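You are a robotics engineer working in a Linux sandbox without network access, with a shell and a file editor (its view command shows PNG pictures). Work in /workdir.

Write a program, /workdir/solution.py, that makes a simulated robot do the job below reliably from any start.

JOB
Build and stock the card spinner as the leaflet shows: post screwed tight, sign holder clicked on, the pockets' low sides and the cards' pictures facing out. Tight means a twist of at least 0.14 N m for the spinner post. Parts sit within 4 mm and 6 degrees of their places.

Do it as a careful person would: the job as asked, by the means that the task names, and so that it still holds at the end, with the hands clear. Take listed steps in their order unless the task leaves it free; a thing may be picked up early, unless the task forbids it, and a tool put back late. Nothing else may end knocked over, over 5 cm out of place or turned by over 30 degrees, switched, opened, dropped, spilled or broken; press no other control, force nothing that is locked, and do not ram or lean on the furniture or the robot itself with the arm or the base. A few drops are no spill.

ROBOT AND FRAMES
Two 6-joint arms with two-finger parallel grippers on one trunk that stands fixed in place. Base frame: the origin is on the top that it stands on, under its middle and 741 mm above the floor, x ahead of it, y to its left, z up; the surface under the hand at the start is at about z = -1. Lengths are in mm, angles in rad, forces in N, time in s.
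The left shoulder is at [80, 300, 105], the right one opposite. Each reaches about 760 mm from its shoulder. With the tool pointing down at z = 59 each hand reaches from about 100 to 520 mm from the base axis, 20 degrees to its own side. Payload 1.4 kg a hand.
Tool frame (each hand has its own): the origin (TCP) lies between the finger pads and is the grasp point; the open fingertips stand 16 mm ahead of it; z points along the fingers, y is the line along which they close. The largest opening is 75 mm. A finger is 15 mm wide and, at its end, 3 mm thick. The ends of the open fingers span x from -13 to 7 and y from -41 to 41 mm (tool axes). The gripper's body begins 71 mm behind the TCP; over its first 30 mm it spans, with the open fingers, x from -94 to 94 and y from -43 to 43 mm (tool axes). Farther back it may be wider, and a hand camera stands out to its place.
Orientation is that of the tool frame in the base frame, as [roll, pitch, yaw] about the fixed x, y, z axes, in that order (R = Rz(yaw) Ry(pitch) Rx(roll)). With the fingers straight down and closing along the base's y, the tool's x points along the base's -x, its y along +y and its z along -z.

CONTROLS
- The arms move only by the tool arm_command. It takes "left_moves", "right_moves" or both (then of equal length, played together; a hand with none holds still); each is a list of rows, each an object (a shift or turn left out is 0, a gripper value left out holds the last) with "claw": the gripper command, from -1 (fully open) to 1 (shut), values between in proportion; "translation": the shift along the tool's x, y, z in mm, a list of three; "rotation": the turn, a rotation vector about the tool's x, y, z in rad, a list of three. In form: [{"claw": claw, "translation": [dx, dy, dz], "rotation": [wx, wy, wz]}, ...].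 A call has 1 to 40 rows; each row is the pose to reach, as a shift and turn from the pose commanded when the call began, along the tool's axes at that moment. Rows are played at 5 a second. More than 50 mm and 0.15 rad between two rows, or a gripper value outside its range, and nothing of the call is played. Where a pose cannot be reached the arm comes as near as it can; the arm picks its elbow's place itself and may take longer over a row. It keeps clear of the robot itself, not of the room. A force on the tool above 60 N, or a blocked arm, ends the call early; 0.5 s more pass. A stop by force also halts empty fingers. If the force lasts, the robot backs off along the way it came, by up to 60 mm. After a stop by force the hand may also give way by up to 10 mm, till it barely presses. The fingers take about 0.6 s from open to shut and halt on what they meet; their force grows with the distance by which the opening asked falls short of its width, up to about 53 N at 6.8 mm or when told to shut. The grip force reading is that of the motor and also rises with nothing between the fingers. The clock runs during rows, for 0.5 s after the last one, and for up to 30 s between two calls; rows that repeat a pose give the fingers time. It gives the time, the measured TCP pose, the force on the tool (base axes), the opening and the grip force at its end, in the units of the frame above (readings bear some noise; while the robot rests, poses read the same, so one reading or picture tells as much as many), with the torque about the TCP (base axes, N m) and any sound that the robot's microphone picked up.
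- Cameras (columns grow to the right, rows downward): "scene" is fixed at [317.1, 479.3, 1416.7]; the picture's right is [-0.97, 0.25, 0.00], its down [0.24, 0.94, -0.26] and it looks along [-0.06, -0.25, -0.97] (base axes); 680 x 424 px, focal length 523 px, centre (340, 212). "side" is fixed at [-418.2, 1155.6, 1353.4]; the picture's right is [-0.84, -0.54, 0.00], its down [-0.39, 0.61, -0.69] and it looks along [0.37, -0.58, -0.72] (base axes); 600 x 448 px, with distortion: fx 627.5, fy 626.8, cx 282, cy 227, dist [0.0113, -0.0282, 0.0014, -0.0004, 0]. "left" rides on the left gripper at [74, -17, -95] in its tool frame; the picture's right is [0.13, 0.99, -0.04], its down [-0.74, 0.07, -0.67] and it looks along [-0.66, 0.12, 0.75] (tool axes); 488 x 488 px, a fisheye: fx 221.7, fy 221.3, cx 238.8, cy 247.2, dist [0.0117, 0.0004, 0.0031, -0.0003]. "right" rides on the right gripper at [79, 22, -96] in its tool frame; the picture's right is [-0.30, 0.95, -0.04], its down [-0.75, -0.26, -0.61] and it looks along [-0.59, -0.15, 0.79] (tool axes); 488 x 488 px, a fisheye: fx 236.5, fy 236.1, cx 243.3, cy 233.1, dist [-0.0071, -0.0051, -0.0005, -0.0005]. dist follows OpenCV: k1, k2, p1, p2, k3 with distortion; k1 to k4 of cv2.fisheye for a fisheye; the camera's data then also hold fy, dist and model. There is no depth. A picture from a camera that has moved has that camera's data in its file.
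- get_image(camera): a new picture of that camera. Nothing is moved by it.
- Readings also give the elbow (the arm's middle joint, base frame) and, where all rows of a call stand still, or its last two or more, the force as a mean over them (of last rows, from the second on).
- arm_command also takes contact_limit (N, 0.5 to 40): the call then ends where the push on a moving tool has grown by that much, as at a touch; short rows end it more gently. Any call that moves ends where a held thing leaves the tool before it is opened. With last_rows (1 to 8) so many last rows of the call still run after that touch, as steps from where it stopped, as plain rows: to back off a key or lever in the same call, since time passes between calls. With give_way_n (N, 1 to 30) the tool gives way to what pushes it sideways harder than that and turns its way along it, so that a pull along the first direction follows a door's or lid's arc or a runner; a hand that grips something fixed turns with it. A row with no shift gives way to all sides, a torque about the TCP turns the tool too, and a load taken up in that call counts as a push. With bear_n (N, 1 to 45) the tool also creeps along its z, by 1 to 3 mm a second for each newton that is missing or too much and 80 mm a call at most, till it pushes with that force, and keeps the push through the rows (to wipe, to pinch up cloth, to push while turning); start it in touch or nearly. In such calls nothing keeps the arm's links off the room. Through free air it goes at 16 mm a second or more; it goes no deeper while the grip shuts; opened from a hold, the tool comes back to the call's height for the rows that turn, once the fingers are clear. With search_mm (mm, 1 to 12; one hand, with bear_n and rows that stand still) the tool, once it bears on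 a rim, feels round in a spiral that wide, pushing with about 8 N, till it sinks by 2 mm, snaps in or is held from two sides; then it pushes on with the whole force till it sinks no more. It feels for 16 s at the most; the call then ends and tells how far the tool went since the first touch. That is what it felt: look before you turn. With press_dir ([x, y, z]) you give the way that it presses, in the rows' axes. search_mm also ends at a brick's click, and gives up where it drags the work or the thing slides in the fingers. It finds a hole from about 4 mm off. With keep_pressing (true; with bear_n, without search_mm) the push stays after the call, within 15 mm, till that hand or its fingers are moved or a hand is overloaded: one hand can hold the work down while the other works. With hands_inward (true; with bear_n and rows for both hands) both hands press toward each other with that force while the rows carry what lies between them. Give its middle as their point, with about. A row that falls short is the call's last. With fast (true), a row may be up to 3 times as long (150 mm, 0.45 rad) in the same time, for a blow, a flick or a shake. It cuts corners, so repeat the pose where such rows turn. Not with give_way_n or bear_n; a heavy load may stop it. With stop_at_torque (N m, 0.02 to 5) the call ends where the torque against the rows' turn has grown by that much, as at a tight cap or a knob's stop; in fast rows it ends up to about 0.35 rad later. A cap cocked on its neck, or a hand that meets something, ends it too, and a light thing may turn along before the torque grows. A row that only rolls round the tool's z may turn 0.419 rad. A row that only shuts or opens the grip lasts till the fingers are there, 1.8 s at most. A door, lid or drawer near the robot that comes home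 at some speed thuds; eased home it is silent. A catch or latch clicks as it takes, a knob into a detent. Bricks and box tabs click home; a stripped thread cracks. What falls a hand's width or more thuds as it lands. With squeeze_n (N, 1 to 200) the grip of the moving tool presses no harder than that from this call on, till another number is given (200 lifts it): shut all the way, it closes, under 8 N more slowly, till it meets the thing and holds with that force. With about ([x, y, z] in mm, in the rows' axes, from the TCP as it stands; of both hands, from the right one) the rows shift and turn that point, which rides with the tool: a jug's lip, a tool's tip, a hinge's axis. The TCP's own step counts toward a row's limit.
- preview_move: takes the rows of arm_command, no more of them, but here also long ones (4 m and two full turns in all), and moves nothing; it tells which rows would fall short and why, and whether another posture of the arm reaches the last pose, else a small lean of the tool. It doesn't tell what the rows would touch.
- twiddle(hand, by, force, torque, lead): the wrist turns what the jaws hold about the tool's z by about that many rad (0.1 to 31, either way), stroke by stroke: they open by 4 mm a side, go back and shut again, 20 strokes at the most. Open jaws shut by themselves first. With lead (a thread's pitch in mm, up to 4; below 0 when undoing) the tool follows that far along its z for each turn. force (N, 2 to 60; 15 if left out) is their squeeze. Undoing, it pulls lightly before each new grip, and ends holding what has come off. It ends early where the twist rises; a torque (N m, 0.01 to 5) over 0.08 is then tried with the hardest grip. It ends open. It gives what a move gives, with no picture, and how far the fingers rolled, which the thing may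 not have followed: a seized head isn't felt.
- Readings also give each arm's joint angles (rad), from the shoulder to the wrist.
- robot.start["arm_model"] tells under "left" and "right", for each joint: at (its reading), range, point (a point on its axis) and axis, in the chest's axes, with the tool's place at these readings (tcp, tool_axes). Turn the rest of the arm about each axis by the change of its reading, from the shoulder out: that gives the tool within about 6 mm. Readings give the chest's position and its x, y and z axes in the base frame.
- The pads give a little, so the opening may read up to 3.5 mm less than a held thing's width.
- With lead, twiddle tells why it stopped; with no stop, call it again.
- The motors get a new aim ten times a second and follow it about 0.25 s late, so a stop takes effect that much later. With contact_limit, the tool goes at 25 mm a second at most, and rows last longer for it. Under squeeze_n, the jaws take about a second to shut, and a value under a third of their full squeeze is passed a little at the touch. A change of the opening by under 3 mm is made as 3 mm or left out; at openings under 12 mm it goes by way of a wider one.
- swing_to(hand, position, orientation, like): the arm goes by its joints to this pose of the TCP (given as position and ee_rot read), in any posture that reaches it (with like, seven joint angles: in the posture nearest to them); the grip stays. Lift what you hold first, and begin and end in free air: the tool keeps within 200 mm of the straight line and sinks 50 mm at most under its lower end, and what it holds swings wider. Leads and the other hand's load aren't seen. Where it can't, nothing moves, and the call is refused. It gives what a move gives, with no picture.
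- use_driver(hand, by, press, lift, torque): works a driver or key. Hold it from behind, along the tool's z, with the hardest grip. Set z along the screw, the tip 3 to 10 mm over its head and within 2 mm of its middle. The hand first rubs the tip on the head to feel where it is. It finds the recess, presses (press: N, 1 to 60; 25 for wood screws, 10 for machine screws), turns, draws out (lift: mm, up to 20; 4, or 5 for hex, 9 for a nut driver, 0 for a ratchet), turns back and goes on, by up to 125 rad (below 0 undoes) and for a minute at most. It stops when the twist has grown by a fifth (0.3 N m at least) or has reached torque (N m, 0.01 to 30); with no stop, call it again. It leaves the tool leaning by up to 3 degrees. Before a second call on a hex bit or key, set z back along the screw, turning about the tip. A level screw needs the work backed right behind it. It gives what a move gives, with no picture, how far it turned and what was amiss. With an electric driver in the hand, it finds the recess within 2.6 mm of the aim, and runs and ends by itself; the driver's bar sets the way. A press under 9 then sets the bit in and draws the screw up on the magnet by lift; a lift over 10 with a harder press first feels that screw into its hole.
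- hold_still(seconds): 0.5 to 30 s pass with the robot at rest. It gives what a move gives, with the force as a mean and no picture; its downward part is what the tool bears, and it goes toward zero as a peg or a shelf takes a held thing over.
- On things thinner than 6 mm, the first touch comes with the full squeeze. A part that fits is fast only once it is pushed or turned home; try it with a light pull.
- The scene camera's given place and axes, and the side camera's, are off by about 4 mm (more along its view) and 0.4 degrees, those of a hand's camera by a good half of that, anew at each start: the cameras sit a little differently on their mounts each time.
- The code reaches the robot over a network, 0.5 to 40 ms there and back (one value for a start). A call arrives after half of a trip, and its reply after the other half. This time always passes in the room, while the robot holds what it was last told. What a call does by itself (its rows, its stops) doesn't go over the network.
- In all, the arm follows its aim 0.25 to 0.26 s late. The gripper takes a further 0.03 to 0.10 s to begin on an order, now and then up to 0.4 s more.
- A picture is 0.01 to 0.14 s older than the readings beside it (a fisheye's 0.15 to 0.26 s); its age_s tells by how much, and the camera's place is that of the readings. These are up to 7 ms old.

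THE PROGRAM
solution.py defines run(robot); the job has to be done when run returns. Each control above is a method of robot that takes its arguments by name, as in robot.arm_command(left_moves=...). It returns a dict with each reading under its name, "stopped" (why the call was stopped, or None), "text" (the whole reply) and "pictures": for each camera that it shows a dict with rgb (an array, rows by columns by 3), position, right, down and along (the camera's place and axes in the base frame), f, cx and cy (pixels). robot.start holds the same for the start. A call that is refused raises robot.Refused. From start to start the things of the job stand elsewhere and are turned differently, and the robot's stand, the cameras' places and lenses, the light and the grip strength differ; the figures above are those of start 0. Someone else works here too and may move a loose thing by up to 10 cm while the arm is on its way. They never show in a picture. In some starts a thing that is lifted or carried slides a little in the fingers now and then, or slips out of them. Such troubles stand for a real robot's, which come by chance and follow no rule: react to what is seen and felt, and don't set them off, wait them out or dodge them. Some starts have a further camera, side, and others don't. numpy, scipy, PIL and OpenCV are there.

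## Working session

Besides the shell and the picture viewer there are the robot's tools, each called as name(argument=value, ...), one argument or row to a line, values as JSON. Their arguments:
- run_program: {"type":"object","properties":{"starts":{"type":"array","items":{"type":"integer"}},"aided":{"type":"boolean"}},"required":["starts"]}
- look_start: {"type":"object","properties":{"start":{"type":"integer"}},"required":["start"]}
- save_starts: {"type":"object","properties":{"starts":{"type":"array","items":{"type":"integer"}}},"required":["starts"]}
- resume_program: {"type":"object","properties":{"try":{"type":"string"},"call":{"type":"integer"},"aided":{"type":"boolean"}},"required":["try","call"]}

Start 0 reads:
time_s: 0.0
left_position: [395.0, 296.6, 120.1]
left_ee_rot: [-3.136, -0.028, 3.14]
left_force: [1.0, 0.0, 0.4]
left_torque: [0.0, -0.02, 0.0]
left_finger_gap: 75.0
left_grip_force: 0.0
left_joint angles: [0.007, 0.447, 0.0, 1.302, 1.422, 1.566, 0.005]
left_elbow: [194.1, 299.1, 343.0]
right_position: [395.7, -296.5, 122.8]
right_ee_rot: [3.136, -0.039, 3.137]
right_force: [-0.3, -0.1, 0.2]
right_torque: [-0.01, 0.0, -0.02]
right_finger_gap: 75.0
right_grip_force: 0.0
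right_joint angles: [0.007, 0.463, 0.0, 1.271, 1.447, 1.564, 0.012]
right_elbow: [198.0, -299.0, 341.1]
chest position: [0.1, -0.0, 104.9]
chest axes: [[1.0, 0.0, 0.0], [0.0, 1.0, 0.0], [0.0, 0.0, 1.0]]
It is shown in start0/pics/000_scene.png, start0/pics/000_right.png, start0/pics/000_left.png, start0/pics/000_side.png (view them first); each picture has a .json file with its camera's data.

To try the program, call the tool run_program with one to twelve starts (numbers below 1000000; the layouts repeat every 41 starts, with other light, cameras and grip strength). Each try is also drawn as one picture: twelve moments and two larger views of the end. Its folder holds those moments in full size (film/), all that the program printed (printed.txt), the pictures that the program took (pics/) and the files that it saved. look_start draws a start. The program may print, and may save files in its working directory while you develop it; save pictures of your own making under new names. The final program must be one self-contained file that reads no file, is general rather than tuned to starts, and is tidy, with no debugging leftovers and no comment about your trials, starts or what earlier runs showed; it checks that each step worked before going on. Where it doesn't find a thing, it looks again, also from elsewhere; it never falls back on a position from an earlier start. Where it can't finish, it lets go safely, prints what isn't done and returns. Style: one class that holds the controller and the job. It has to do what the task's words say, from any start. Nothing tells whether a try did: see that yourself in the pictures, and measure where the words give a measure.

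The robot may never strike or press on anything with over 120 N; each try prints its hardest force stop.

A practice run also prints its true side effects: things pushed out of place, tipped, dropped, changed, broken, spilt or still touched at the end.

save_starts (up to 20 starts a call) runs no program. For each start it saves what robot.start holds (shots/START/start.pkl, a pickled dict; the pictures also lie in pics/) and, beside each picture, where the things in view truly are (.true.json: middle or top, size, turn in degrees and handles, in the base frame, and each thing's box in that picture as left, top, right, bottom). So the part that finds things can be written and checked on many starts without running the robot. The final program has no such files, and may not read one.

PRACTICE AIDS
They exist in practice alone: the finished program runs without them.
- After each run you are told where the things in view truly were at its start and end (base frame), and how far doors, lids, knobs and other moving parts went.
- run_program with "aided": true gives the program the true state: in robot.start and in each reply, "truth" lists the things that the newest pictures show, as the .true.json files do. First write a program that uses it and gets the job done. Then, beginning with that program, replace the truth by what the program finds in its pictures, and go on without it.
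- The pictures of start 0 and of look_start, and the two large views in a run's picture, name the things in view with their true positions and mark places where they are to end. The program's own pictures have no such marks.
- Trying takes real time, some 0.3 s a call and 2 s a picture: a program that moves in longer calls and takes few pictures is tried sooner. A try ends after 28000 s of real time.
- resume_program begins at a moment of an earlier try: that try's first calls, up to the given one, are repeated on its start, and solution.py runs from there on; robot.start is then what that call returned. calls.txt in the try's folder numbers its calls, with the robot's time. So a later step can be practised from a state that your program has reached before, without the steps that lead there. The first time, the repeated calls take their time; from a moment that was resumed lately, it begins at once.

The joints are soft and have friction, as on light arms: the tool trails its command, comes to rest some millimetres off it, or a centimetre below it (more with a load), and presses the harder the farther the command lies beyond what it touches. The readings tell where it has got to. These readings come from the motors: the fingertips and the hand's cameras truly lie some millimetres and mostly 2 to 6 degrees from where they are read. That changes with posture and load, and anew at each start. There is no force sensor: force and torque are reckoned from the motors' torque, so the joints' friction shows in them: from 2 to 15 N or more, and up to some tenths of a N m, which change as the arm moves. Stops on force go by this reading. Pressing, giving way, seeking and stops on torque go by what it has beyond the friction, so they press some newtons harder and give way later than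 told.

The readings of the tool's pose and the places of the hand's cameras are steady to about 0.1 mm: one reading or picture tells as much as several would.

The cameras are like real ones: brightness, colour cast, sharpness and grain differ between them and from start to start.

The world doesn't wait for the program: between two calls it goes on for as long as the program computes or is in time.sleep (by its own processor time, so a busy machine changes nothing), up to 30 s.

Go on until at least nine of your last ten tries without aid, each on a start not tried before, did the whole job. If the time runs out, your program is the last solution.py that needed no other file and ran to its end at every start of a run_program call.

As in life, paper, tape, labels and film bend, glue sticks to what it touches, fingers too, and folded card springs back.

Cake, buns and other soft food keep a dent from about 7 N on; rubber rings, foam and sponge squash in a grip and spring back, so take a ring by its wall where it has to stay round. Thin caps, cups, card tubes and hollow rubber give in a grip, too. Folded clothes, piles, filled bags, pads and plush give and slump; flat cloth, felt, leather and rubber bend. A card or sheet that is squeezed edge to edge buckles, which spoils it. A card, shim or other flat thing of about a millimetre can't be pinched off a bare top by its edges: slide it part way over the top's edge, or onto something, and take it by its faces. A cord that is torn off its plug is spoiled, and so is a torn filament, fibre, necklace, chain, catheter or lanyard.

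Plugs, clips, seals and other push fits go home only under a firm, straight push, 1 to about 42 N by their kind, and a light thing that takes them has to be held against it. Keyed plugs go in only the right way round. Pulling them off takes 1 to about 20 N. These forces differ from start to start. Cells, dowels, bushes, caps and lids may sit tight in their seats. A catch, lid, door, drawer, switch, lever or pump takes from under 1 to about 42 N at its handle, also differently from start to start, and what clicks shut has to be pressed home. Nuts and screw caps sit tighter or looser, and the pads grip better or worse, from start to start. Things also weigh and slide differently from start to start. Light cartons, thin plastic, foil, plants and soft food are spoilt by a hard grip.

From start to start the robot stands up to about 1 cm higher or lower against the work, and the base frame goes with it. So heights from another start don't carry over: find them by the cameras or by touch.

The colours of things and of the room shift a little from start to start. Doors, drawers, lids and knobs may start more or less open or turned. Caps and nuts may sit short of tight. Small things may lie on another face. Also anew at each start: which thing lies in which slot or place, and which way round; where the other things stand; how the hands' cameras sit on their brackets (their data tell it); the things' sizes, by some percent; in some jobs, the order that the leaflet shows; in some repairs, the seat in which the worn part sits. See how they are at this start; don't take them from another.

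```bash
cd /workdir && ls -laR . | head -50 && cat start0/pics/*.json | head -150; nproc; python3 -V
```

```text
.:
total 16
drwxr-xr-x  4 agent agent 4096 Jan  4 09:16 .
drwxr-xr-x 22 root  root  4096 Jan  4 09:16 ..
drwxr-xr-x  2 agent agent 4096 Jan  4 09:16 pics
drwxr-xr-x  3 agent agent 4096 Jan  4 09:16 start0

./pics:
total 8
drwxr-xr-x 2 agent agent 4096 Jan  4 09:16 .
drwxr-xr-x 4 agent agent 4096 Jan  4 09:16 ..

./start0:
total 12
drwxr-xr-x 3 agent agent 4096 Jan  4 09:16 .
drwxr-xr-x 4 agent agent 4096 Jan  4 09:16 ..
drwxr-xr-x 2 agent agent 4096 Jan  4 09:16 pics

./start0/pics:
total 1492
drwxr-xr-x 2 agent agent   4096 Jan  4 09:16 .
drwxr-xr-x 3 agent agent   4096 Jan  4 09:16 ..
-rw-r--r-- 1 agent agent    271 Jan  1  1970 000_left.json
-rw-r--r-- 1 agent agent 267358 Jan  1  1970 000_left.png
-rw-r--r-- 1 agent agent    275 Jan  1  1970 000_right.json
-rw-r--r-- 1 agent agent 298304 Jan  1  1970 000_right.png
-rw-r--r-- 1 agent agent    195 Jan  1  1970 000_scene.json
-rw-r--r-- 1 agent agent 507806 Jan  1  1970 000_scene.png
-rw-r--r-- 1 agent agent    278 Jan  1  1970 000_side.json
-rw-r--r-- 1 agent agent 424266 Jan  1  1970 000_side.png
{"position": [323.6, 281.6, 217.3], "right": [-0.1294, 0.9909, 0.0386], "down": [0.7618, 0.0744, 0.6435], "along": [0.6348, 0.1127, -0.7644], "f": 221.7, "cx": 238.8, "cy": 247.2, "fy": 221.3, "dist": [0.0117, 0.0004, 0.0031, -0.0003], "model": "fisheye", "age_s": 0.233}{"position": [320.6, -275.0, 222.2], "right": [0.3047, 0.9521, 0.0284], "down": [0.772, -0.2644, 0.5779], "along": [0.5577, -0.1541, -0.8156], "f": 236.5, "cx": 243.3, "cy": 233.1, "fy": 236.1, "dist": [-0.0071, -0.0051, -0.0005, -0.0005], "model": "fisheye", "age_s": 0.183}{"position": [317.1, 479.3, 1416.7], "right": [-0.9681, 0.2507, 0.0], "down":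 [0.2422, 0.9355, -0.2572], "along": [-0.0645, -0.249, -0.9663], "f": 523.4, "cx": 340.0, "cy": 212.0, "age_s": 0.066}{"position": [-418.2, 1155.6, 1353.4], "right": [-0.8439, -0.5365, 0.0], "down": [-0.3885, 0.6112, -0.6896], "along": [0.3699, -0.5819, -0.7242], "f": 627.5, "cx": 282.0, "cy": 227.0, "fy": 626.8, "dist": [0.0113, -0.0282, 0.0014, -0.0004, 0], "model": "radial", "age_s": 0.095}2
Python 3.13.15
```

View /workdir/start0/pics/000_scene.png

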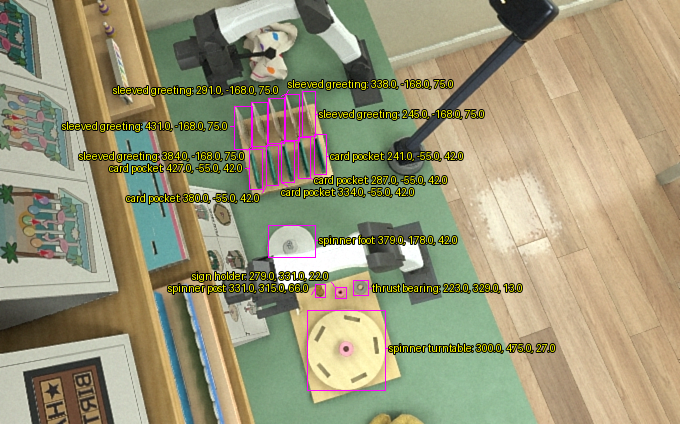

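View /workdir/start0/pics/000_right.png

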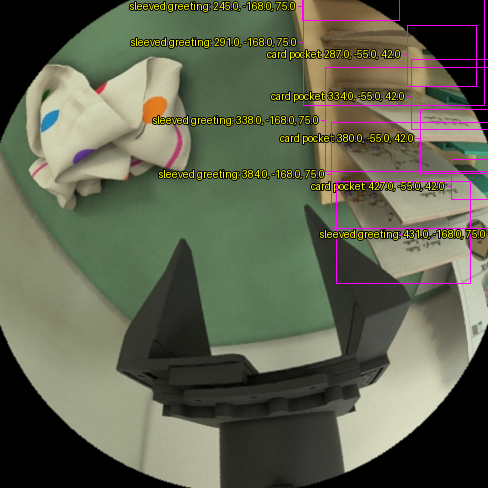

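View /workdir/start0/pics/000_left.png

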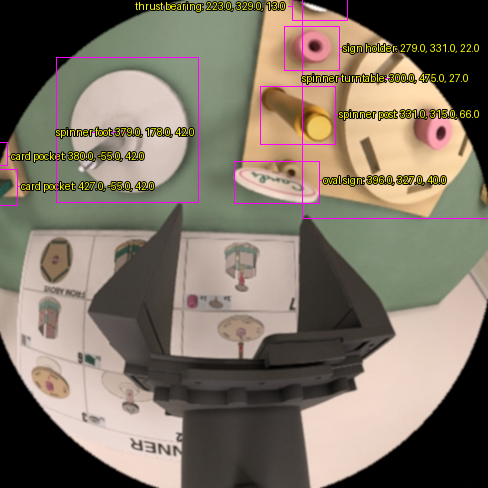

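View /workdir/start0/pics/000_side.png

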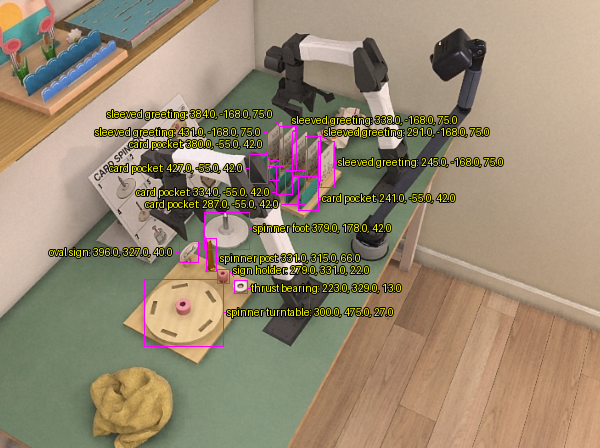

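save_starts(
  starts=[0,1,2,3,4,5,6,7,8,9,10,11,12,13,14,15,16,17,18,19],
)

```text
shots/0: start.pkl, pics/000_scene.true.json, pics/000_right.true.json, pics/000_left.true.json, pics/000_side.true.json
shots/1: start.pkl, pics/000_scene.true.json, pics/000_right.true.json, pics/000_left.true.json, pics/000_side.true.json
shots/2: start.pkl, pics/000_scene.true.json, pics/000_right.true.json, pics/000_left.true.json, pics/000_side.true.json
shots/3: start.pkl, pics/000_scene.true.json, pics/000_right.true.json, pics/000_left.true.json, pics/000_side.true.json
shots/4: start.pkl, pics/000_scene.true.json, pics/000_right.true.json, pics/000_left.true.json, pics/000_side.true.json
shots/5: start.pkl, pics/000_scene.true.json, pics/000_right.true.json, pics/000_left.true.json, pics/000_side.true.json
shots/6: start.pkl, pics/000_scene.true.json, pics/000_right.true.json, pics/000_left.true.json, pics/000_side.true.json
shots/7: start.pkl, pics/000_scene.true.json, pics/000_right.true.json, pics/000_left.true.json, pics/000_side.true.json
shots/8: start.pkl, pics/000_scene.true.json, pics/000_right.true.json, pics/000_left.true.json, pics/000_side.true.json
shots/9: start.pkl, pics/000_scene.true.json, pics/000_right.true.json, pics/000_left.true.json, pics/000_side.true.json
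shots/10: start.pkl, pics/000_scene.true.json, pics/000_right.true.json, pics/000_left.true.json, pics/000_side.true.json
shots/11: start.pkl, pics/000_scene.true.json, pics/000_right.true.json, pics/000_left.true.json, pics/000_side.true.json
shots/12: start.pkl, pics/000_scene.true.json, pics/000_right.true.json, pics/000_left.true.json, pics/000_side.true.json
shots/13: start.pkl, pics/000_scene.true.json, pics/000_right.true.json, pics/000_left.true.json, pics/000_side.true.json
shots/14: start.pkl, pics/000_scene.true.json, pics/000_right.true.json, pics/000_left.true.json, pics/000_side.true.json
shots/15: start.pkl, pics/000_scene.true.json, pics/000_right.true.json, pics/000_left.true.json, pics/000_side.true.json
shots/16: start.pkl, pics/000_scene.true.json, pics/000_right.true.json, pics/000_left.true.json, pics/000_side.true.json
shots/17: start.pkl, pics/000_scene.true.json, pics/000_right.true.json, pics/000_left.true.json, pics/000_side.true.json
shots/18: start.pkl, pics/000_scene.true.json, pics/000_right.true.json, pics/000_left.true.json, pics/000_side.true.json
shots/19: start.pkl, pics/000_scene.true.json, pics/000_right.true.json, pics/000_left.true.json, pics/000_side.true.json
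```

look_start(
  start=1,
)

```text
time_s: 0.0
left_position: [398.2, 296.2, 109.8]
left_ee_rot: [-3.134, -0.016, -3.141]
left_force: [0.1, 0.1, 0.0]
left_torque: [-0.03, 0.02, -0.01]
left_finger_gap: 75.0
left_grip_force: 0.1
left_joint angles: [0.007, 0.447, 0.0, 1.34, 1.372, 1.564, 0.007]
left_elbow: [194.1, 299.1, 343.0]
right_position: [399.1, -296.0, 115.8]
right_ee_rot: [3.135, -0.03, -3.14]
right_force: [-0.2, 0.4, -0.6]
right_torque: [0.0, -0.01, 0.03]
right_finger_gap: 75.0
right_grip_force: 0.0
right_joint angles: [0.007, 0.464, 0.0, 1.292, 1.415, 1.564, 0.005]
right_elbow: [198.3, -298.9, 341.0]
chest position: [-0.0, 0.1, 104.9]
chest axes: [[1.0, 0.0, 0.0], [0.0, 1.0, 0.0], [0.0, 0.0, 1.0]]
pictures: runs/002_start1/pics/000_scene.png, runs/002_start1/pics/000_right.png, runs/002_start1/pics/000_left.png, runs/002_start1/pics/000_side.png
```

save_starts(
  starts=[20,21,22,23,24,25,26,27,28,29,30,31,32,33,34,35,36,37,38,39],
)

```text
shots/20: start.pkl, pics/000_scene.true.json, pics/000_right.true.json, pics/000_left.true.json, pics/000_side.true.json
shots/21: start.pkl, pics/000_scene.true.json, pics/000_right.true.json, pics/000_left.true.json, pics/000_side.true.json
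shots/22: start.pkl, pics/000_scene.true.json, pics/000_right.true.json, pics/000_left.true.json, pics/000_side.true.json
shots/23: start.pkl, pics/000_scene.true.json, pics/000_right.true.json, pics/000_left.true.json, pics/000_side.true.json
shots/24: start.pkl, pics/000_scene.true.json, pics/000_right.true.json, pics/000_left.true.json, pics/000_side.true.json
shots/25: start.pkl, pics/000_scene.true.json, pics/000_right.true.json, pics/000_left.true.json, pics/000_side.true.json
shots/26: start.pkl, pics/000_scene.true.json, pics/000_right.true.json, pics/000_left.true.json, pics/000_side.true.json
shots/27: start.pkl, pics/000_scene.true.json, pics/000_right.true.json, pics/000_left.true.json, pics/000_side.true.json
shots/28: start.pkl, pics/000_scene.true.json, pics/000_right.true.json, pics/000_left.true.json, pics/000_side.true.json
shots/29: start.pkl, pics/000_scene.true.json, pics/000_right.true.json, pics/000_left.true.json, pics/000_side.true.json
shots/30: start.pkl, pics/000_scene.true.json, pics/000_right.true.json, pics/000_left.true.json, pics/000_side.true.json
shots/31: start.pkl, pics/000_scene.true.json, pics/000_right.true.json, pics/000_left.true.json, pics/000_side.true.json
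shots/32: start.pkl, pics/000_scene.true.json, pics/000_right.true.json, pics/000_left.true.json, pics/000_side.true.json
shots/33: start.pkl, pics/000_scene.true.json, pics/000_right.true.json, pics/000_left.true.json, pics/000_side.true.json
shots/34: start.pkl, pics/000_scene.true.json, pics/000_right.true.json, pics/000_left.true.json, pics/000_side.true.json
shots/35: start.pkl, pics/000_scene.true.json, pics/000_right.true.json, pics/000_left.true.json, pics/000_side.true.json
shots/36: start.pkl, pics/000_scene.true.json, pics/000_right.true.json, pics/000_left.true.json, pics/000_side.true.json
shots/37: start.pkl, pics/000_scene.true.json, pics/000_right.true.json, pics/000_left.true.json, pics/000_side.true.json
shots/38: start.pkl, pics/000_scene.true.json, pics/000_right.true.json, pics/000_left.true.json, pics/000_side.true.json
shots/39: start.pkl, pics/000_scene.true.json, pics/000_right.true.json, pics/000_left.true.json, pics/000_side.true.json
```

```bash
cd /workdir && cat shots/0/pics/000_side.true.json; echo; cat shots/0/pics/000_left.true.json; python3 -c "
import pickle
d=pickle.load(open('shots/0/start.pkl','rb'))
for k,v in d.items():
    if k!='pictures': print(k,':',v)
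    else:
        for c,p in v.items(): print(c,{a:(b if a!='rgb' else b.shape) for a,b in p.items()})
"; ls shots/0/pics; pip list 2>/dev/null; free -g; which gcc g++ cc
```

```text
{"time_s": 0.0, "things": [{"name": "thrust bearing", "centre": [223.0, 329.0, 13.0], "size": [38.0, 38.0, 10.0], "yaw": -27.0, "tilt": 0, "foot_top_z": [8.0, 18.0], "box": [234, 280, 247, 293]}, {"name": "spinner turntable", "centre": [300.0, 475.0, 27.0], "size": [201.0, 201.0, 38.0], "yaw": 118.0, "tilt": 0, "foot_top_z": [8.0, 46.0], "box": [144, 279, 223, 346]}, {"name": "oval sign", "centre": [396.0, 327.0, 40.0], "size": [74.0, 8.0, 63.0], "yaw": 86.0, "tilt": 0, "foot_top_z": [8.0, 72.0], "box": [179, 241, 198, 262]}, {"name": "card pocket", "centre": [241.0, -55.0, 42.0], "size": [97.0, 13.0, 74.0], "yaw": 90.0, "tilt": 0, "foot_top_z": [5.0, 79.0], "box": [298, 176, 318, 210]}, {"name": "sleeved greeting", "centre": [245.0, -168.0, 75.0], "size": [87.0, 3.0, 119.0], "yaw": -90.0, "tilt": 4, "foot_top_z": [16.0, 135.0], "box": [318, 141, 334, 187]}, {"name": "card pocket", "centre": [287.0, -55.0, 42.0], "size": [97.0, 13.0, 74.0], "yaw": 90.0, "tilt": 0, "foot_top_z": [5.0, 79.0], "box": [285, 170, 305, 204]}, {"name": "sleeved greeting", "centre": [291.0, -168.0, 75.0], "size": [87.0, 3.0, 119.0], "yaw": -90.0, "tilt": 4, "foot_top_z": [16.0, 135.0], "box": [305, 136, 320, 181]}, {"name": "card pocket", "centre": [334.0, -55.0, 42.0], "size": [97.0, 13.0, 74.0], "yaw": 90.0, "tilt": 0, "foot_top_z": [5.0, 79.0], "box": [276, 165, 292, 194]}, {"name": "sleeved greeting", "centre": [338.0, -168.0, 75.0], "size": [87.0, 3.0, 119.0], "yaw": -90.0, "tilt": 4, "foot_top_z": [16.0, 135.0], "box": [292, 131, 307, 176]}, {"name": "card pocket", "centre": [380.0, -55.0, 42.0], "size": [97.0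, 13.0, 74.0], "yaw": 89.0, "tilt": 0, "foot_top_z": [5.0, 79.0], "box": [269, 160, 279, 180]}, {"name": "sleeved greeting", "centre": [384.0, -168.0, 75.0], "size": [87.0, 3.0, 119.0], "yaw": -90.0, "tilt": 4, "foot_top_z": [16.0, 135.0], "box": [279, 126, 296, 171]}, {"name": "card pocket", "centre": [427.0, -55.0, 42.0], "size": [97.0, 13.0, 74.0], "yaw": 90.0, "tilt": 0, "foot_top_z": [5.0, 79.0], "box": [249, 154, 267, 183]}, {"name": "sleeved greeting", "centre": [431.0, -168.0, 75.0], "size": [87.0, 3.0, 119.0], "yaw": -90.0, "tilt": 4, "foot_top_z": [16.0, 135.0], "box": [267, 121, 283, 166]}, {"name": "spinner post", "centre": [331.0, 315.0, 66.0], "size": [23.0, 23.0, 116.0], "yaw": 41.0, "tilt": 0, "foot_top_z": [8.0, 124.0], "box": [206, 238, 216, 271]}, {"name": "sign holder", "centre": [279.0, 331.0, 22.0], "size": [27.0, 27.0, 29.0], "yaw": 70.0, "tilt": 0, "foot_top_z": [8.0, 37.0], "box": [217, 269, 229, 283]}, {"name": "spinner foot", "centre": [379.0, 178.0, 42.0], "size": [131.0, 131.0, 86.0], "yaw": -99.0, "tilt": 0, "foot_top_z": [-1.0, 85.0], "box": [204, 212, 249, 249]}]}
{"time_s": 0.0, "things": [{"name": "thrust bearing", "centre": [223.0, 329.0, 13.0], "size": [38.0, 38.0, 10.0], "yaw": -27.0, "tilt": 0, "foot_top_z": [8.0, 18.0], "box": [292, -6, 347, 20]}, {"name": "spinner turntable", "centre": [300.0, 475.0, 27.0], "size": [201.0, 201.0, 38.0], "yaw": 118.0, "tilt": 0, "foot_top_z": [8.0, 46.0], "box": [302, -4, 495, 218]}, {"name": "oval sign", "centre": [396.0, 327.0, 40.0], "size": [74.0, 8.0, 63.0], "yaw": 86.0, "tilt": 0, "foot_top_z": [8.0, 72.0], "box": [234, 161, 319, 203]}, {"name": "card pocket", "centre": [241.0, -55.0, 42.0], "size": [97.0, 13.0, 74.0], "yaw": 90.0, "tilt": 0, "foot_top_z": [5.0, 79.0]}, {"name": "sleeved greeting",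 "centre": [245.0, -168.0, 75.0], "size": [87.0, 3.0, 119.0], "yaw": -90.0, "tilt": 4, "foot_top_z": [16.0, 135.0]}, {"name": "card pocket", "centre": [287.0, -55.0, 42.0], "size": [97.0, 13.0, 74.0], "yaw": 90.0, "tilt": 0, "foot_top_z": [5.0, 79.0]}, {"name": "sleeved greeting", "centre": [291.0, -168.0, 75.0], "size": [87.0, 3.0, 119.0], "yaw": -90.0, "tilt": 4, "foot_top_z": [16.0, 135.0]}, {"name": "card pocket", "centre": [334.0, -55.0, 42.0], "size": [97.0, 13.0, 74.0], "yaw": 90.0, "tilt": 0, "foot_top_z": [5.0, 79.0]}, {"name": "sleeved greeting", "centre": [338.0, -168.0, 75.0], "size": [87.0, 3.0, 119.0], "yaw": -90.0, "tilt": 4, "foot_top_z": [16.0, 135.0]}, {"name": "card pocket", "centre": [380.0, -55.0, 42.0], "size": [97.0, 13.0, 74.0], "yaw": 89.0, "tilt": 0, "foot_top_z": [5.0, 79.0], "box": [-10, 142, 7, 165]}, {"name": "sleeved greeting", "centre": [384.0, -168.0, 75.0], "size": [87.0, 3.0, 119.0], "yaw": -90.0, "tilt": 4, "foot_top_z": [16.0, 135.0]}, {"name": "card pocket", "centre": [427.0, -55.0, 42.0], "size": [97.0, 13.0, 74.0], "yaw": 90.0, "tilt": 0, "foot_top_z": [5.0, 79.0], "box": [-16, 169, 17, 205]}, {"name": "sleeved greeting", "centre": [431.0, -168.0, 75.0], "size": [87.0, 3.0, 119.0], "yaw": -90.0, "tilt": 4, "foot_top_z": [16.0, 135.0]}, {"name": "spinner post", "centre": [331.0, 315.0, 66.0], "size": [23.0, 23.0, 116.0], "yaw": 41.0, "tilt": 0, "foot_top_z": [8.0, 124.0], "box": [260, 86, 335, 144]}, {"name": "sign holder", "centre": [279.0, 331.0, 22.0], "size": [27.0, 27.0, 29.0], "yaw": 70.0, "tilt": 0, "foot_top_z": [8.0, 37.0], "box": [284, 26, 339, 70]}, {"name": "spinner foot", "centre": [379.0, 178.0, 42.0], "size": [131.0, 131.0, 86.0], "yaw": -99.0, "tilt": 0, "foot_top_z": [-1.0, 85.0], "box": [56, 57, 198, 202]}]}stopped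 : None
text : time_s: 0.0
left_position: [395.0, 296.6, 120.1]
left_ee_rot: [-3.136, -0.028, 3.14]
left_force: [1.0, 0.0, 0.4]
left_torque: [0.0, -0.02, 0.0]
left_finger_gap: 75.0
left_grip_force: 0.0
left_joint angles: [0.007, 0.447, 0.0, 1.302, 1.422, 1.566, 0.005]
left_elbow: [194.1, 299.1, 343.0]
right_position: [395.7, -296.5, 122.8]
right_ee_rot: [3.136, -0.039, 3.137]
right_force: [-0.3, -0.1, 0.2]
right_torque: [-0.01, 0.0, -0.02]
right_finger_gap: 75.0
right_grip_force: 0.0
right_joint angles: [0.007, 0.463, 0.0, 1.271, 1.447, 1.564, 0.012]
right_elbow: [198.0, -299.0, 341.1]
chest position: [0.1, -0.0, 104.9]
chest axes: [[1.0, 0.0, 0.0], [0.0, 1.0, 0.0], [0.0, 0.0, 1.0]]
time_s : 0.0
left_position : [395.0, 296.6, 120.1]
left_ee_rot : [-3.136, -0.028, 3.14]
left_force : [1.0, 0.0, 0.4]
left_torque : [0.0, -0.02, 0.0]
left_finger_gap : 75.0
left_grip_force : 0.0
left_joint angles : [0.007, 0.447, 0.0, 1.302, 1.422, 1.566, 0.005]
left_elbow : [194.1, 299.1, 343.0]
right_position : [395.7, -296.5, 122.8]
right_ee_rot : [3.136, -0.039, 3.137]
right_force : [-0.3, -0.1, 0.2]
right_torque : [-0.01, 0.0, -0.02]
right_finger_gap : 75.0
right_grip_force : 0.0
right_joint angles : [0.007, 0.463, 0.0, 1.271, 1.447, 1.564, 0.012]
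right_elbow : [198.0, -299.0, 341.1]
chest position : [0.1, -0.0, 104.9]
chest axes : [[1.0, 0.0, 0.0], [0.0, 1.0, 0.0], [0.0, 0.0, 1.0]]
scene {'position': array([ 317.1,  479.3, 1416.7]), 'right': array([-0.9681,  0.2507,  0.    ]), 'down': array([ 0.2422,  0.9355, -0.2572]), 'along': array([-0.0645, -0.249 , -0.9663]), 'f': 523.4, 'cx': 340.0, 'cy': 212.0, 'age_s': 0.066, 'rgb': (424, 680, 3)}
right {'position': array([ 320.6, -275. ,  222.2]), 'right': array([0.3047, 0.9521, 0.0284]), 'down': array([ 0.772 , -0.2644,  0.5779]), 'along': array([ 0.5577, -0.1541, -0.8156]), 'f': 236.5, 'cx': 243.3, 'cy': 233.1, 'fy': 236.1, 'dist': array([-0.0071, -0.0051, -0.0005, -0.0005]), 'model': 'fisheye', 'age_s': 0.183, 'rgb': (488, 488, 3)}
left {'position': array([323.6, 281.6, 217.3]), 'right': array([-0.1294,  0.9909,  0.0386]), 'down': array([0.7618, 0.0744, 0.6435]), 'along': array([ 0.6348,  0.1127, -0.7644]), 'f': 221.7, 'cx': 238.8, 'cy': 247.2, 'fy': 221.3, 'dist': array([ 0.0117,  0.0004,  0.0031, -0.0003]), 'model': 'fisheye', 'age_s': 0.233, 'rgb': (488, 488, 3)}
side {'position': array([-418.2, 1155.6, 1353.4]), 'right': array([-0.8439, -0.5365,  0.    ]), 'down': array([-0.3885,  0.6112, -0.6896]), 'along': array([ 0.3699, -0.5819, -0.7242]), 'f': 627.5, 'cx': 282.0, 'cy': 227.0, 'fy': 626.8, 'dist': array([ 0.0113, -0.0282,  0.0014, -0.0004,  0.    ]), 'model': 'radial', 'age_s': 0.095, 'rgb': (448, 600, 3)}
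arm_model : {'left': {'at': [0.00698, 0.44698, 0.0, 1.30114, 1.42192, 1.56539, 0.00576], 'range': [[-2.58309, 3.01942], [-1.53589, 2.05949], [0.0, 0.0], [0.03491, 3.05433], [-1.53589, 1.53589], [0.03491, 3.10669], [-2.05949, 2.05949]], 'point': [[60.0, 300.0, -40.9], [80.0, 299.8, 0.0], [80.0, 299.8, 0.0], [194.1, 299.0, 238.1], [445.8, 297.3, 254.0], [483.2, 297.0, 178.9], [442.7, 297.1, 144.7]], 'axis': [[0.0, 0.0, -1.0], [0.007, 1.0, 0.0], [0.0, 0.0, 0.0], [0.007, 1.0, 0.0], [0.007, 1.0, 0.0], [0.9996, -0.007, -0.0284], [0.0285, 0.0052, 0.9996]], 'slides': [False, False, False, False, False, False, False], 'tcp': [395.0, 296.5, 15.0], 'tool_axes': [[-0.9996, 0.0012, 0.0285], [0.001, 1.0, -0.0053], [-0.0285, -0.0052, -0.9996]]}, 'right': {'at': [0.00646, 0.46181, 0.0, 1.27077, 1.44758, 1.56469, 0.01169], 'range': [[-2.58309, 3.01942], [-1.53589, 2.05949], [0.0, 0.0], [0.03491, 3.05433], [-1.53589, 1.53589], [0.03491, 3.10669], [-2.05949, 2.05949]], 'point': [[60.0, -300.0, -40.9], [80.0, -299.8, 0.0], [80.0, -299.8, 0.0], [197.6, -299.1, 236.4], [449.1, -297.5, 256.2], [485.7, -297.3, 180.7], [444.9, -297.3, 146.9]], 'axis': [[0.0, 0.0, 1.0], [-0.0064, 1.0, 0.0], [0.0, 0.0, 0.0], [-0.0064, 1.0, 0.0], [-0.0064, 1.0, 0.0], [-0.9992, -0.0064, 0.0384], [-0.0385, 0.0059, -0.9992]], 'slides': [False, False, False, False, False, False, False], 'tcp': [395.9, -296.3, 17.7], 'tool_axes': [[-0.9992, 0.0053, 0.0385], [0.0055, 1.0, 0.0057], [-0.0385, 0.0059, -0.9992]]}}
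000_left.json
000_left.png
000_left.true.json
000_right.json
000_right.png
000_right.true.json
000_scene.json
000_scene.png
000_scene.true.json
000_side.json
000_side.png
000_side.true.json
               total        used        free      shared  buff/cache   available
Mem:               3           0           3           0           0           3
Swap:              0           0           0which: no gcc in (/usr/local/sbin:/usr/local/bin:/usr/sbin:/usr/bin:/sbin:/bin)
which: no g++ in (/usr/local/sbin:/usr/local/bin:/usr/sbin:/usr/bin:/sbin:/bin)
which: no cc in (/usr/local/sbin:/usr/local/bin:/usr/sbin:/usr/bin:/sbin:/bin)
```

save_starts(
  starts=[40,41,42,43,44,45,46,47,48,49,50,51,52,53,54,55,56,57,58,59],
)

```text
shots/40: start.pkl, pics/000_scene.true.json, pics/000_right.true.json, pics/000_left.true.json, pics/000_side.true.json
shots/41: start.pkl, pics/000_scene.true.json, pics/000_right.true.json, pics/000_left.true.json, pics/000_side.true.json
shots/42: start.pkl, pics/000_scene.true.json, pics/000_right.true.json, pics/000_left.true.json, pics/000_side.true.json
shots/43: start.pkl, pics/000_scene.true.json, pics/000_right.true.json, pics/000_left.true.json, pics/000_side.true.json
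shots/44: start.pkl, pics/000_scene.true.json, pics/000_right.true.json, pics/000_left.true.json, pics/000_side.true.json
shots/45: start.pkl, pics/000_scene.true.json, pics/000_right.true.json, pics/000_left.true.json, pics/000_side.true.json
shots/46: start.pkl, pics/000_scene.true.json, pics/000_right.true.json, pics/000_left.true.json, pics/000_side.true.json
shots/47: start.pkl, pics/000_scene.true.json, pics/000_right.true.json, pics/000_left.true.json, pics/000_side.true.json
shots/48: start.pkl, pics/000_scene.true.json, pics/000_right.true.json, pics/000_left.true.json, pics/000_side.true.json
shots/49: start.pkl, pics/000_scene.true.json, pics/000_right.true.json, pics/000_left.true.json, pics/000_side.true.json
shots/50: start.pkl, pics/000_scene.true.json, pics/000_right.true.json, pics/000_left.true.json, pics/000_side.true.json
shots/51: start.pkl, pics/000_scene.true.json, pics/000_right.true.json, pics/000_left.true.json, pics/000_side.true.json
shots/52: start.pkl, pics/000_scene.true.json, pics/000_right.true.json, pics/000_left.true.json, pics/000_side.true.json
shots/53: start.pkl, pics/000_scene.true.json, pics/000_right.true.json, pics/000_left.true.json, pics/000_side.true.json
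shots/54: start.pkl, pics/000_scene.true.json, pics/000_right.true.json, pics/000_left.true.json, pics/000_side.true.json
shots/55: start.pkl, pics/000_scene.true.json, pics/000_right.true.json, pics/000_left.true.json, pics/000_side.true.json
shots/56: start.pkl, pics/000_scene.true.json, pics/000_right.true.json, pics/000_left.true.json, pics/000_side.true.json
shots/57: start.pkl, pics/000_scene.true.json, pics/000_right.true.json, pics/000_left.true.json, pics/000_side.true.json
shots/58: start.pkl, pics/000_scene.true.json, pics/000_right.true.json, pics/000_left.true.json, pics/000_side.true.json
shots/59: start.pkl, pics/000_scene.true.json, pics/000_right.true.json, pics/000_left.true.json, pics/000_side.true.json
```

```bash
cd /workdir && mkdir -p dev && cat > dev/truth.py <<'E'
import json,glob,pickle,sys
def things(s):
    out={}
    for f in sorted(glob.glob(f'/workdir/shots/{s}/pics/*.true.json')):
        for t in json.load(open(f))['things']:
            out[(t['name'],tuple(t.get('centre',t.get('top',[]))))]=t
    return sorted(out.values(),key=lambda t:(t['name'],t.get('centre')))
def start(s): return pickle.load(open(f'/workdir/shots/{s}/start.pkl','rb'))
if __name__=='__main__':
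    for s in map(int,sys.argv[1:]):
        d=start(s)
        print('==',s,list(d['pictures']),d['pictures']['scene']['position'],d['pictures']['scene']['rgb'].shape,d['pictures']['scene']['f'])
        for t in things(s): print('  ',t['name'],t['centre'],t['size'],t['yaw'],t['tilt'],t['foot_top_z'])
E
python3 dev/truth.py 1 2 3 41; python3 -c "
import numpy,scipy,cv2,PIL;print(numpy.__version__,scipy.__version__,cv2.__version__,PIL.__version__)"; python3 -c "import torch" ; ls /usr/local/lib/python3*/site-packages
```

```text
== 1 ['scene', 'right', 'left', 'side'] [  12.3 -102.4 1030.8] (424, 680, 3) 514.9
   card pocket [237.0, -53.0, 39.0] [96.0, 12.0, 73.0] 83.0 0 [2.0, 76.0]
   card pocket [283.0, -58.0, 39.0] [96.0, 12.0, 73.0] 83.0 0 [2.0, 76.0]
   card pocket [328.0, -64.0, 39.0] [96.0, 12.0, 73.0] 83.0 0 [2.0, 76.0]
   card pocket [373.0, -70.0, 39.0] [96.0, 12.0, 73.0] 83.0 0 [2.0, 76.0]
   card pocket [419.0, -76.0, 39.0] [96.0, 12.0, 73.0] 83.0 0 [2.0, 76.0]
   oval sign [445.0, 297.0, 37.0] [73.0, 8.0, 62.0] -109.0 0 [6.0, 68.0]
   sign holder [511.0, 289.0, 10.0] [27.0, 27.0, 28.0] 81.0 0 [-4.0, 24.0]
   sleeved greeting [227.0, -164.0, 72.0] [85.0, 3.0, 118.0] -97.0 4 [13.0, 130.0]
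   sleeved greeting [272.0, -169.0, 72.0] [85.0, 3.0, 118.0] -97.0 4 [13.0, 130.0]
   sleeved greeting [318.0, -175.0, 72.0] [85.0, 3.0, 118.0] -97.0 4 [13.0, 130.0]
   sleeved greeting [363.0, -181.0, 72.0] [85.0, 3.0, 118.0] -97.0 4 [13.0, 130.0]
   sleeved greeting [408.0, -186.0, 72.0] [85.0, 3.0, 118.0] -97.0 4 [13.0, 130.0]
   spinner post [392.0, 304.0, 63.0] [23.0, 23.0, 114.0] 133.0 0 [6.0, 120.0]
   spinner turntable [371.0, 469.0, 24.0] [198.0, 198.0, 37.0] -168.0 0 [6.0, 43.0]
   thrust bearing [271.0, 341.0, 10.0] [37.0, 37.0, 9.0] 120.0 0 [6.0, 15.0]
   turntable board [366.0, 433.0, 8.0] [281.0, 229.0, 24.0] -98.0 0 [-4.0, 20.0]
== 2 ['scene', 'right', 'left', 'side'] [ 367.    72.3 1072.5] (424, 680, 3) 529.8
   card pocket [236.0, -52.0, 36.0] [98.0, 13.0, 75.0] 91.0 0 [-1.0, 74.0]
   card pocket [283.0, -51.0, 36.0] [98.0, 13.0, 75.0] 91.0 0 [-1.0, 74.0]
   card pocket [330.0, -51.0, 36.0] [98.0, 13.0, 75.0] 91.0 0 [-1.0, 74.0]
   card pocket [377.0, -50.0, 36.0] [98.0, 13.0, 75.0] 91.0 0 [-1.0, 74.0]
   card pocket [424.0, -49.0, 36.0] [98.0, 13.0, 75.0] 91.0 0 [-1.0, 74.0]
   oval sign [385.0, 313.0, 34.0] [75.0, 9.0, 64.0] 88.0 0 [2.0, 66.0]
   sign holder [271.0, 309.0, 17.0] [28.0, 28.0, 29.0] -148.0 0 [2.0, 31.0]
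   sleeved greeting [235.0, -166.0, 70.0] [88.0, 3.0, 121.0] -89.0 4 [10.0, 130.0]
   sleeved greeting [282.0, -166.0, 70.0] [88.0, 3.0, 121.0] -89.0 4 [10.0, 130.0]
   sleeved greeting [329.0, -165.0, 70.0] [88.0, 3.0, 121.0] -89.0 4 [10.0, 130.0]
   sleeved greeting [376.0, -164.0, 70.0] [88.0, 3.0, 121.0] -89.0 4 [10.0, 130.0]
   sleeved greeting [423.0, -164.0, 70.0] [88.0, 3.0, 121.0] -89.0 4 [10.0, 130.0]
   spinner post [350.0, 285.0, 61.0] [24.0, 24.0, 118.0] 111.0 0 [2.0, 120.0]
   spinner turntable [300.0, 433.0, 21.0] [203.0, 203.0, 38.0] 79.0 0 [2.0, 41.0]
   thrust bearing [219.0, 287.0, 7.0] [38.0, 38.0, 10.0] 98.0 0 [2.0, 12.0]
   turntable board [300.0, 396.0, 5.0] [288.0, 235.0, 25.0] -89.0 0 [-7.0, 17.0]
== 3 ['scene', 'right', 'left', 'side'] [  30.2  -28.4 1054.7] (424, 680, 3) 487.0
   card pocket [248.0, -52.0, 32.0] [89.0, 12.0, 68.0] 93.0 0 [-2.0, 66.0]
   card pocket [291.0, -50.0, 32.0] [89.0, 12.0, 68.0] 93.0 0 [-2.0, 66.0]
   card pocket [333.0, -48.0, 32.0] [89.0, 12.0, 68.0] 93.0 0 [-2.0, 66.0]
   card pocket [376.0, -46.0, 32.0] [89.0, 12.0, 68.0] 93.0 0 [-2.0, 66.0]
   card pocket [418.0, -44.0, 32.0] [89.0, 12.0, 68.0] 93.0 0 [-2.0, 66.0]
   oval sign [385.0, 343.0, 30.0] [68.0, 8.0, 58.0] 114.0 0 [1.0, 59.0]
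   sign holder [267.0, 321.0, 14.0] [25.0, 25.0, 26.0] -103.0 0 [1.0, 27.0]
   sleeved greeting [256.0, -156.0, 63.0] [79.0, 3.0, 109.0] -87.0 4 [8.0, 117.0]
   sleeved greeting [299.0, -154.0, 63.0] [79.0, 3.0, 109.0] -87.0 4 [8.0, 117.0]
   sleeved greeting [342.0, -152.0, 63.0] [79.0, 3.0, 109.0] -87.0 4 [8.0, 117.0]
   sleeved greeting [384.0, -150.0, 63.0] [79.0, 3.0, 109.0] -87.0 4 [8.0, 117.0]
   sleeved greeting [427.0, -148.0, 63.0] [79.0, 3.0, 109.0] -87.0 4 [8.0, 117.0]
   spinner foot [372.0, 209.0, 32.0] [120.0, 120.0, 79.0] -67.0 0 [-7.0, 72.0]
   spinner post [325.0, 316.0, 55.0] [21.0, 21.0, 107.0] 153.0 0 [1.0, 108.0]
   spinner turntable [276.0, 454.0, 19.0] [184.0, 184.0, 35.0] -16.0 0 [1.0, 36.0]
   thrust bearing [216.0, 315.0, 6.0] [35.0, 35.0, 9.0] 152.0 0 [1.0, 10.0]
== 41 ['scene', 'right', 'left', 'side'] [ 237.9 -209.4 1412.7] (424, 680, 3) 582.5
   card pocket [241.0, -55.0, 42.0] [97.0, 13.0, 74.0] 90.0 0 [5.0, 79.0]
   card pocket [287.0, -55.0, 42.0] [97.0, 13.0, 74.0] 90.0 0 [5.0, 79.0]
   card pocket [334.0, -55.0, 42.0] [97.0, 13.0, 74.0] 90.0 0 [5.0, 79.0]
   card pocket [380.0, -55.0, 42.0] [97.0, 13.0, 74.0] 89.0 0 [5.0, 79.0]
   card pocket [427.0, -55.0, 42.0] [97.0, 13.0, 74.0] 90.0 0 [5.0, 79.0]
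   oval sign [396.0, 327.0, 40.0] [74.0, 8.0, 63.0] 86.0 0 [8.0, 72.0]
   sign holder [279.0, 331.0, 22.0] [27.0, 27.0, 29.0] 70.0 0 [8.0, 37.0]
   sleeved greeting [245.0, -168.0, 75.0] [87.0, 3.0, 119.0] -90.0 4 [16.0, 135.0]
   sleeved greeting [291.0, -168.0, 75.0] [87.0, 3.0, 119.0] -90.0 4 [16.0, 135.0]
   sleeved greeting [338.0, -168.0, 75.0] [87.0, 3.0, 119.0] -90.0 4 [16.0, 135.0]
   sleeved greeting [384.0, -168.0, 75.0] [87.0, 3.0, 119.0] -90.0 4 [16.0, 135.0]
   sleeved greeting [431.0, -168.0, 75.0] [87.0, 3.0, 119.0] -90.0 4 [16.0, 135.0]
   spinner foot [379.0, 178.0, 42.0] [131.0, 131.0, 86.0] -99.0 0 [-1.0, 85.0]
   spinner post [331.0, 315.0, 66.0] [23.0, 23.0, 116.0] 41.0 0 [8.0, 124.0]
   spinner turntable [300.0, 475.0, 27.0] [201.0, 201.0, 38.0] 118.0 0 [8.0, 46.0]
   thrust bearing [223.0, 329.0, 13.0] [38.0, 38.0, 10.0] -27.0 0 [8.0, 18.0]
2.3.5 1.16.1 4.12.0 12.3.0Traceback (most recent call last):
  File "<string>", line 1, in <module>
    import torch
ModuleNotFoundError: No module named 'torch'
```

```bash
cd /workdir && python3 -c "
from PIL import Image
W,H=680,424
for k in range(2):
    im=Image.new('RGB',(W*3,H*3))
    for i in range(9):
        a=Image.open(f'shots/{k*9+i}/pics/000_scene.png'); print(a.size)
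        im.paste(a,((i%3)*W,(i//3)*H))
    im.save(f'dev/m{k}.png')
"
```

```text
(680, 424)
(680, 424)
(680, 424)
(680, 424)
(680, 424)
(680, 424)
(680, 424)
(680, 424)
(680, 424)
(680, 424)
(680, 424)
(680, 424)
(680, 424)
(680, 424)
(680, 424)
(680, 424)
(680, 424)
(680, 424)
```

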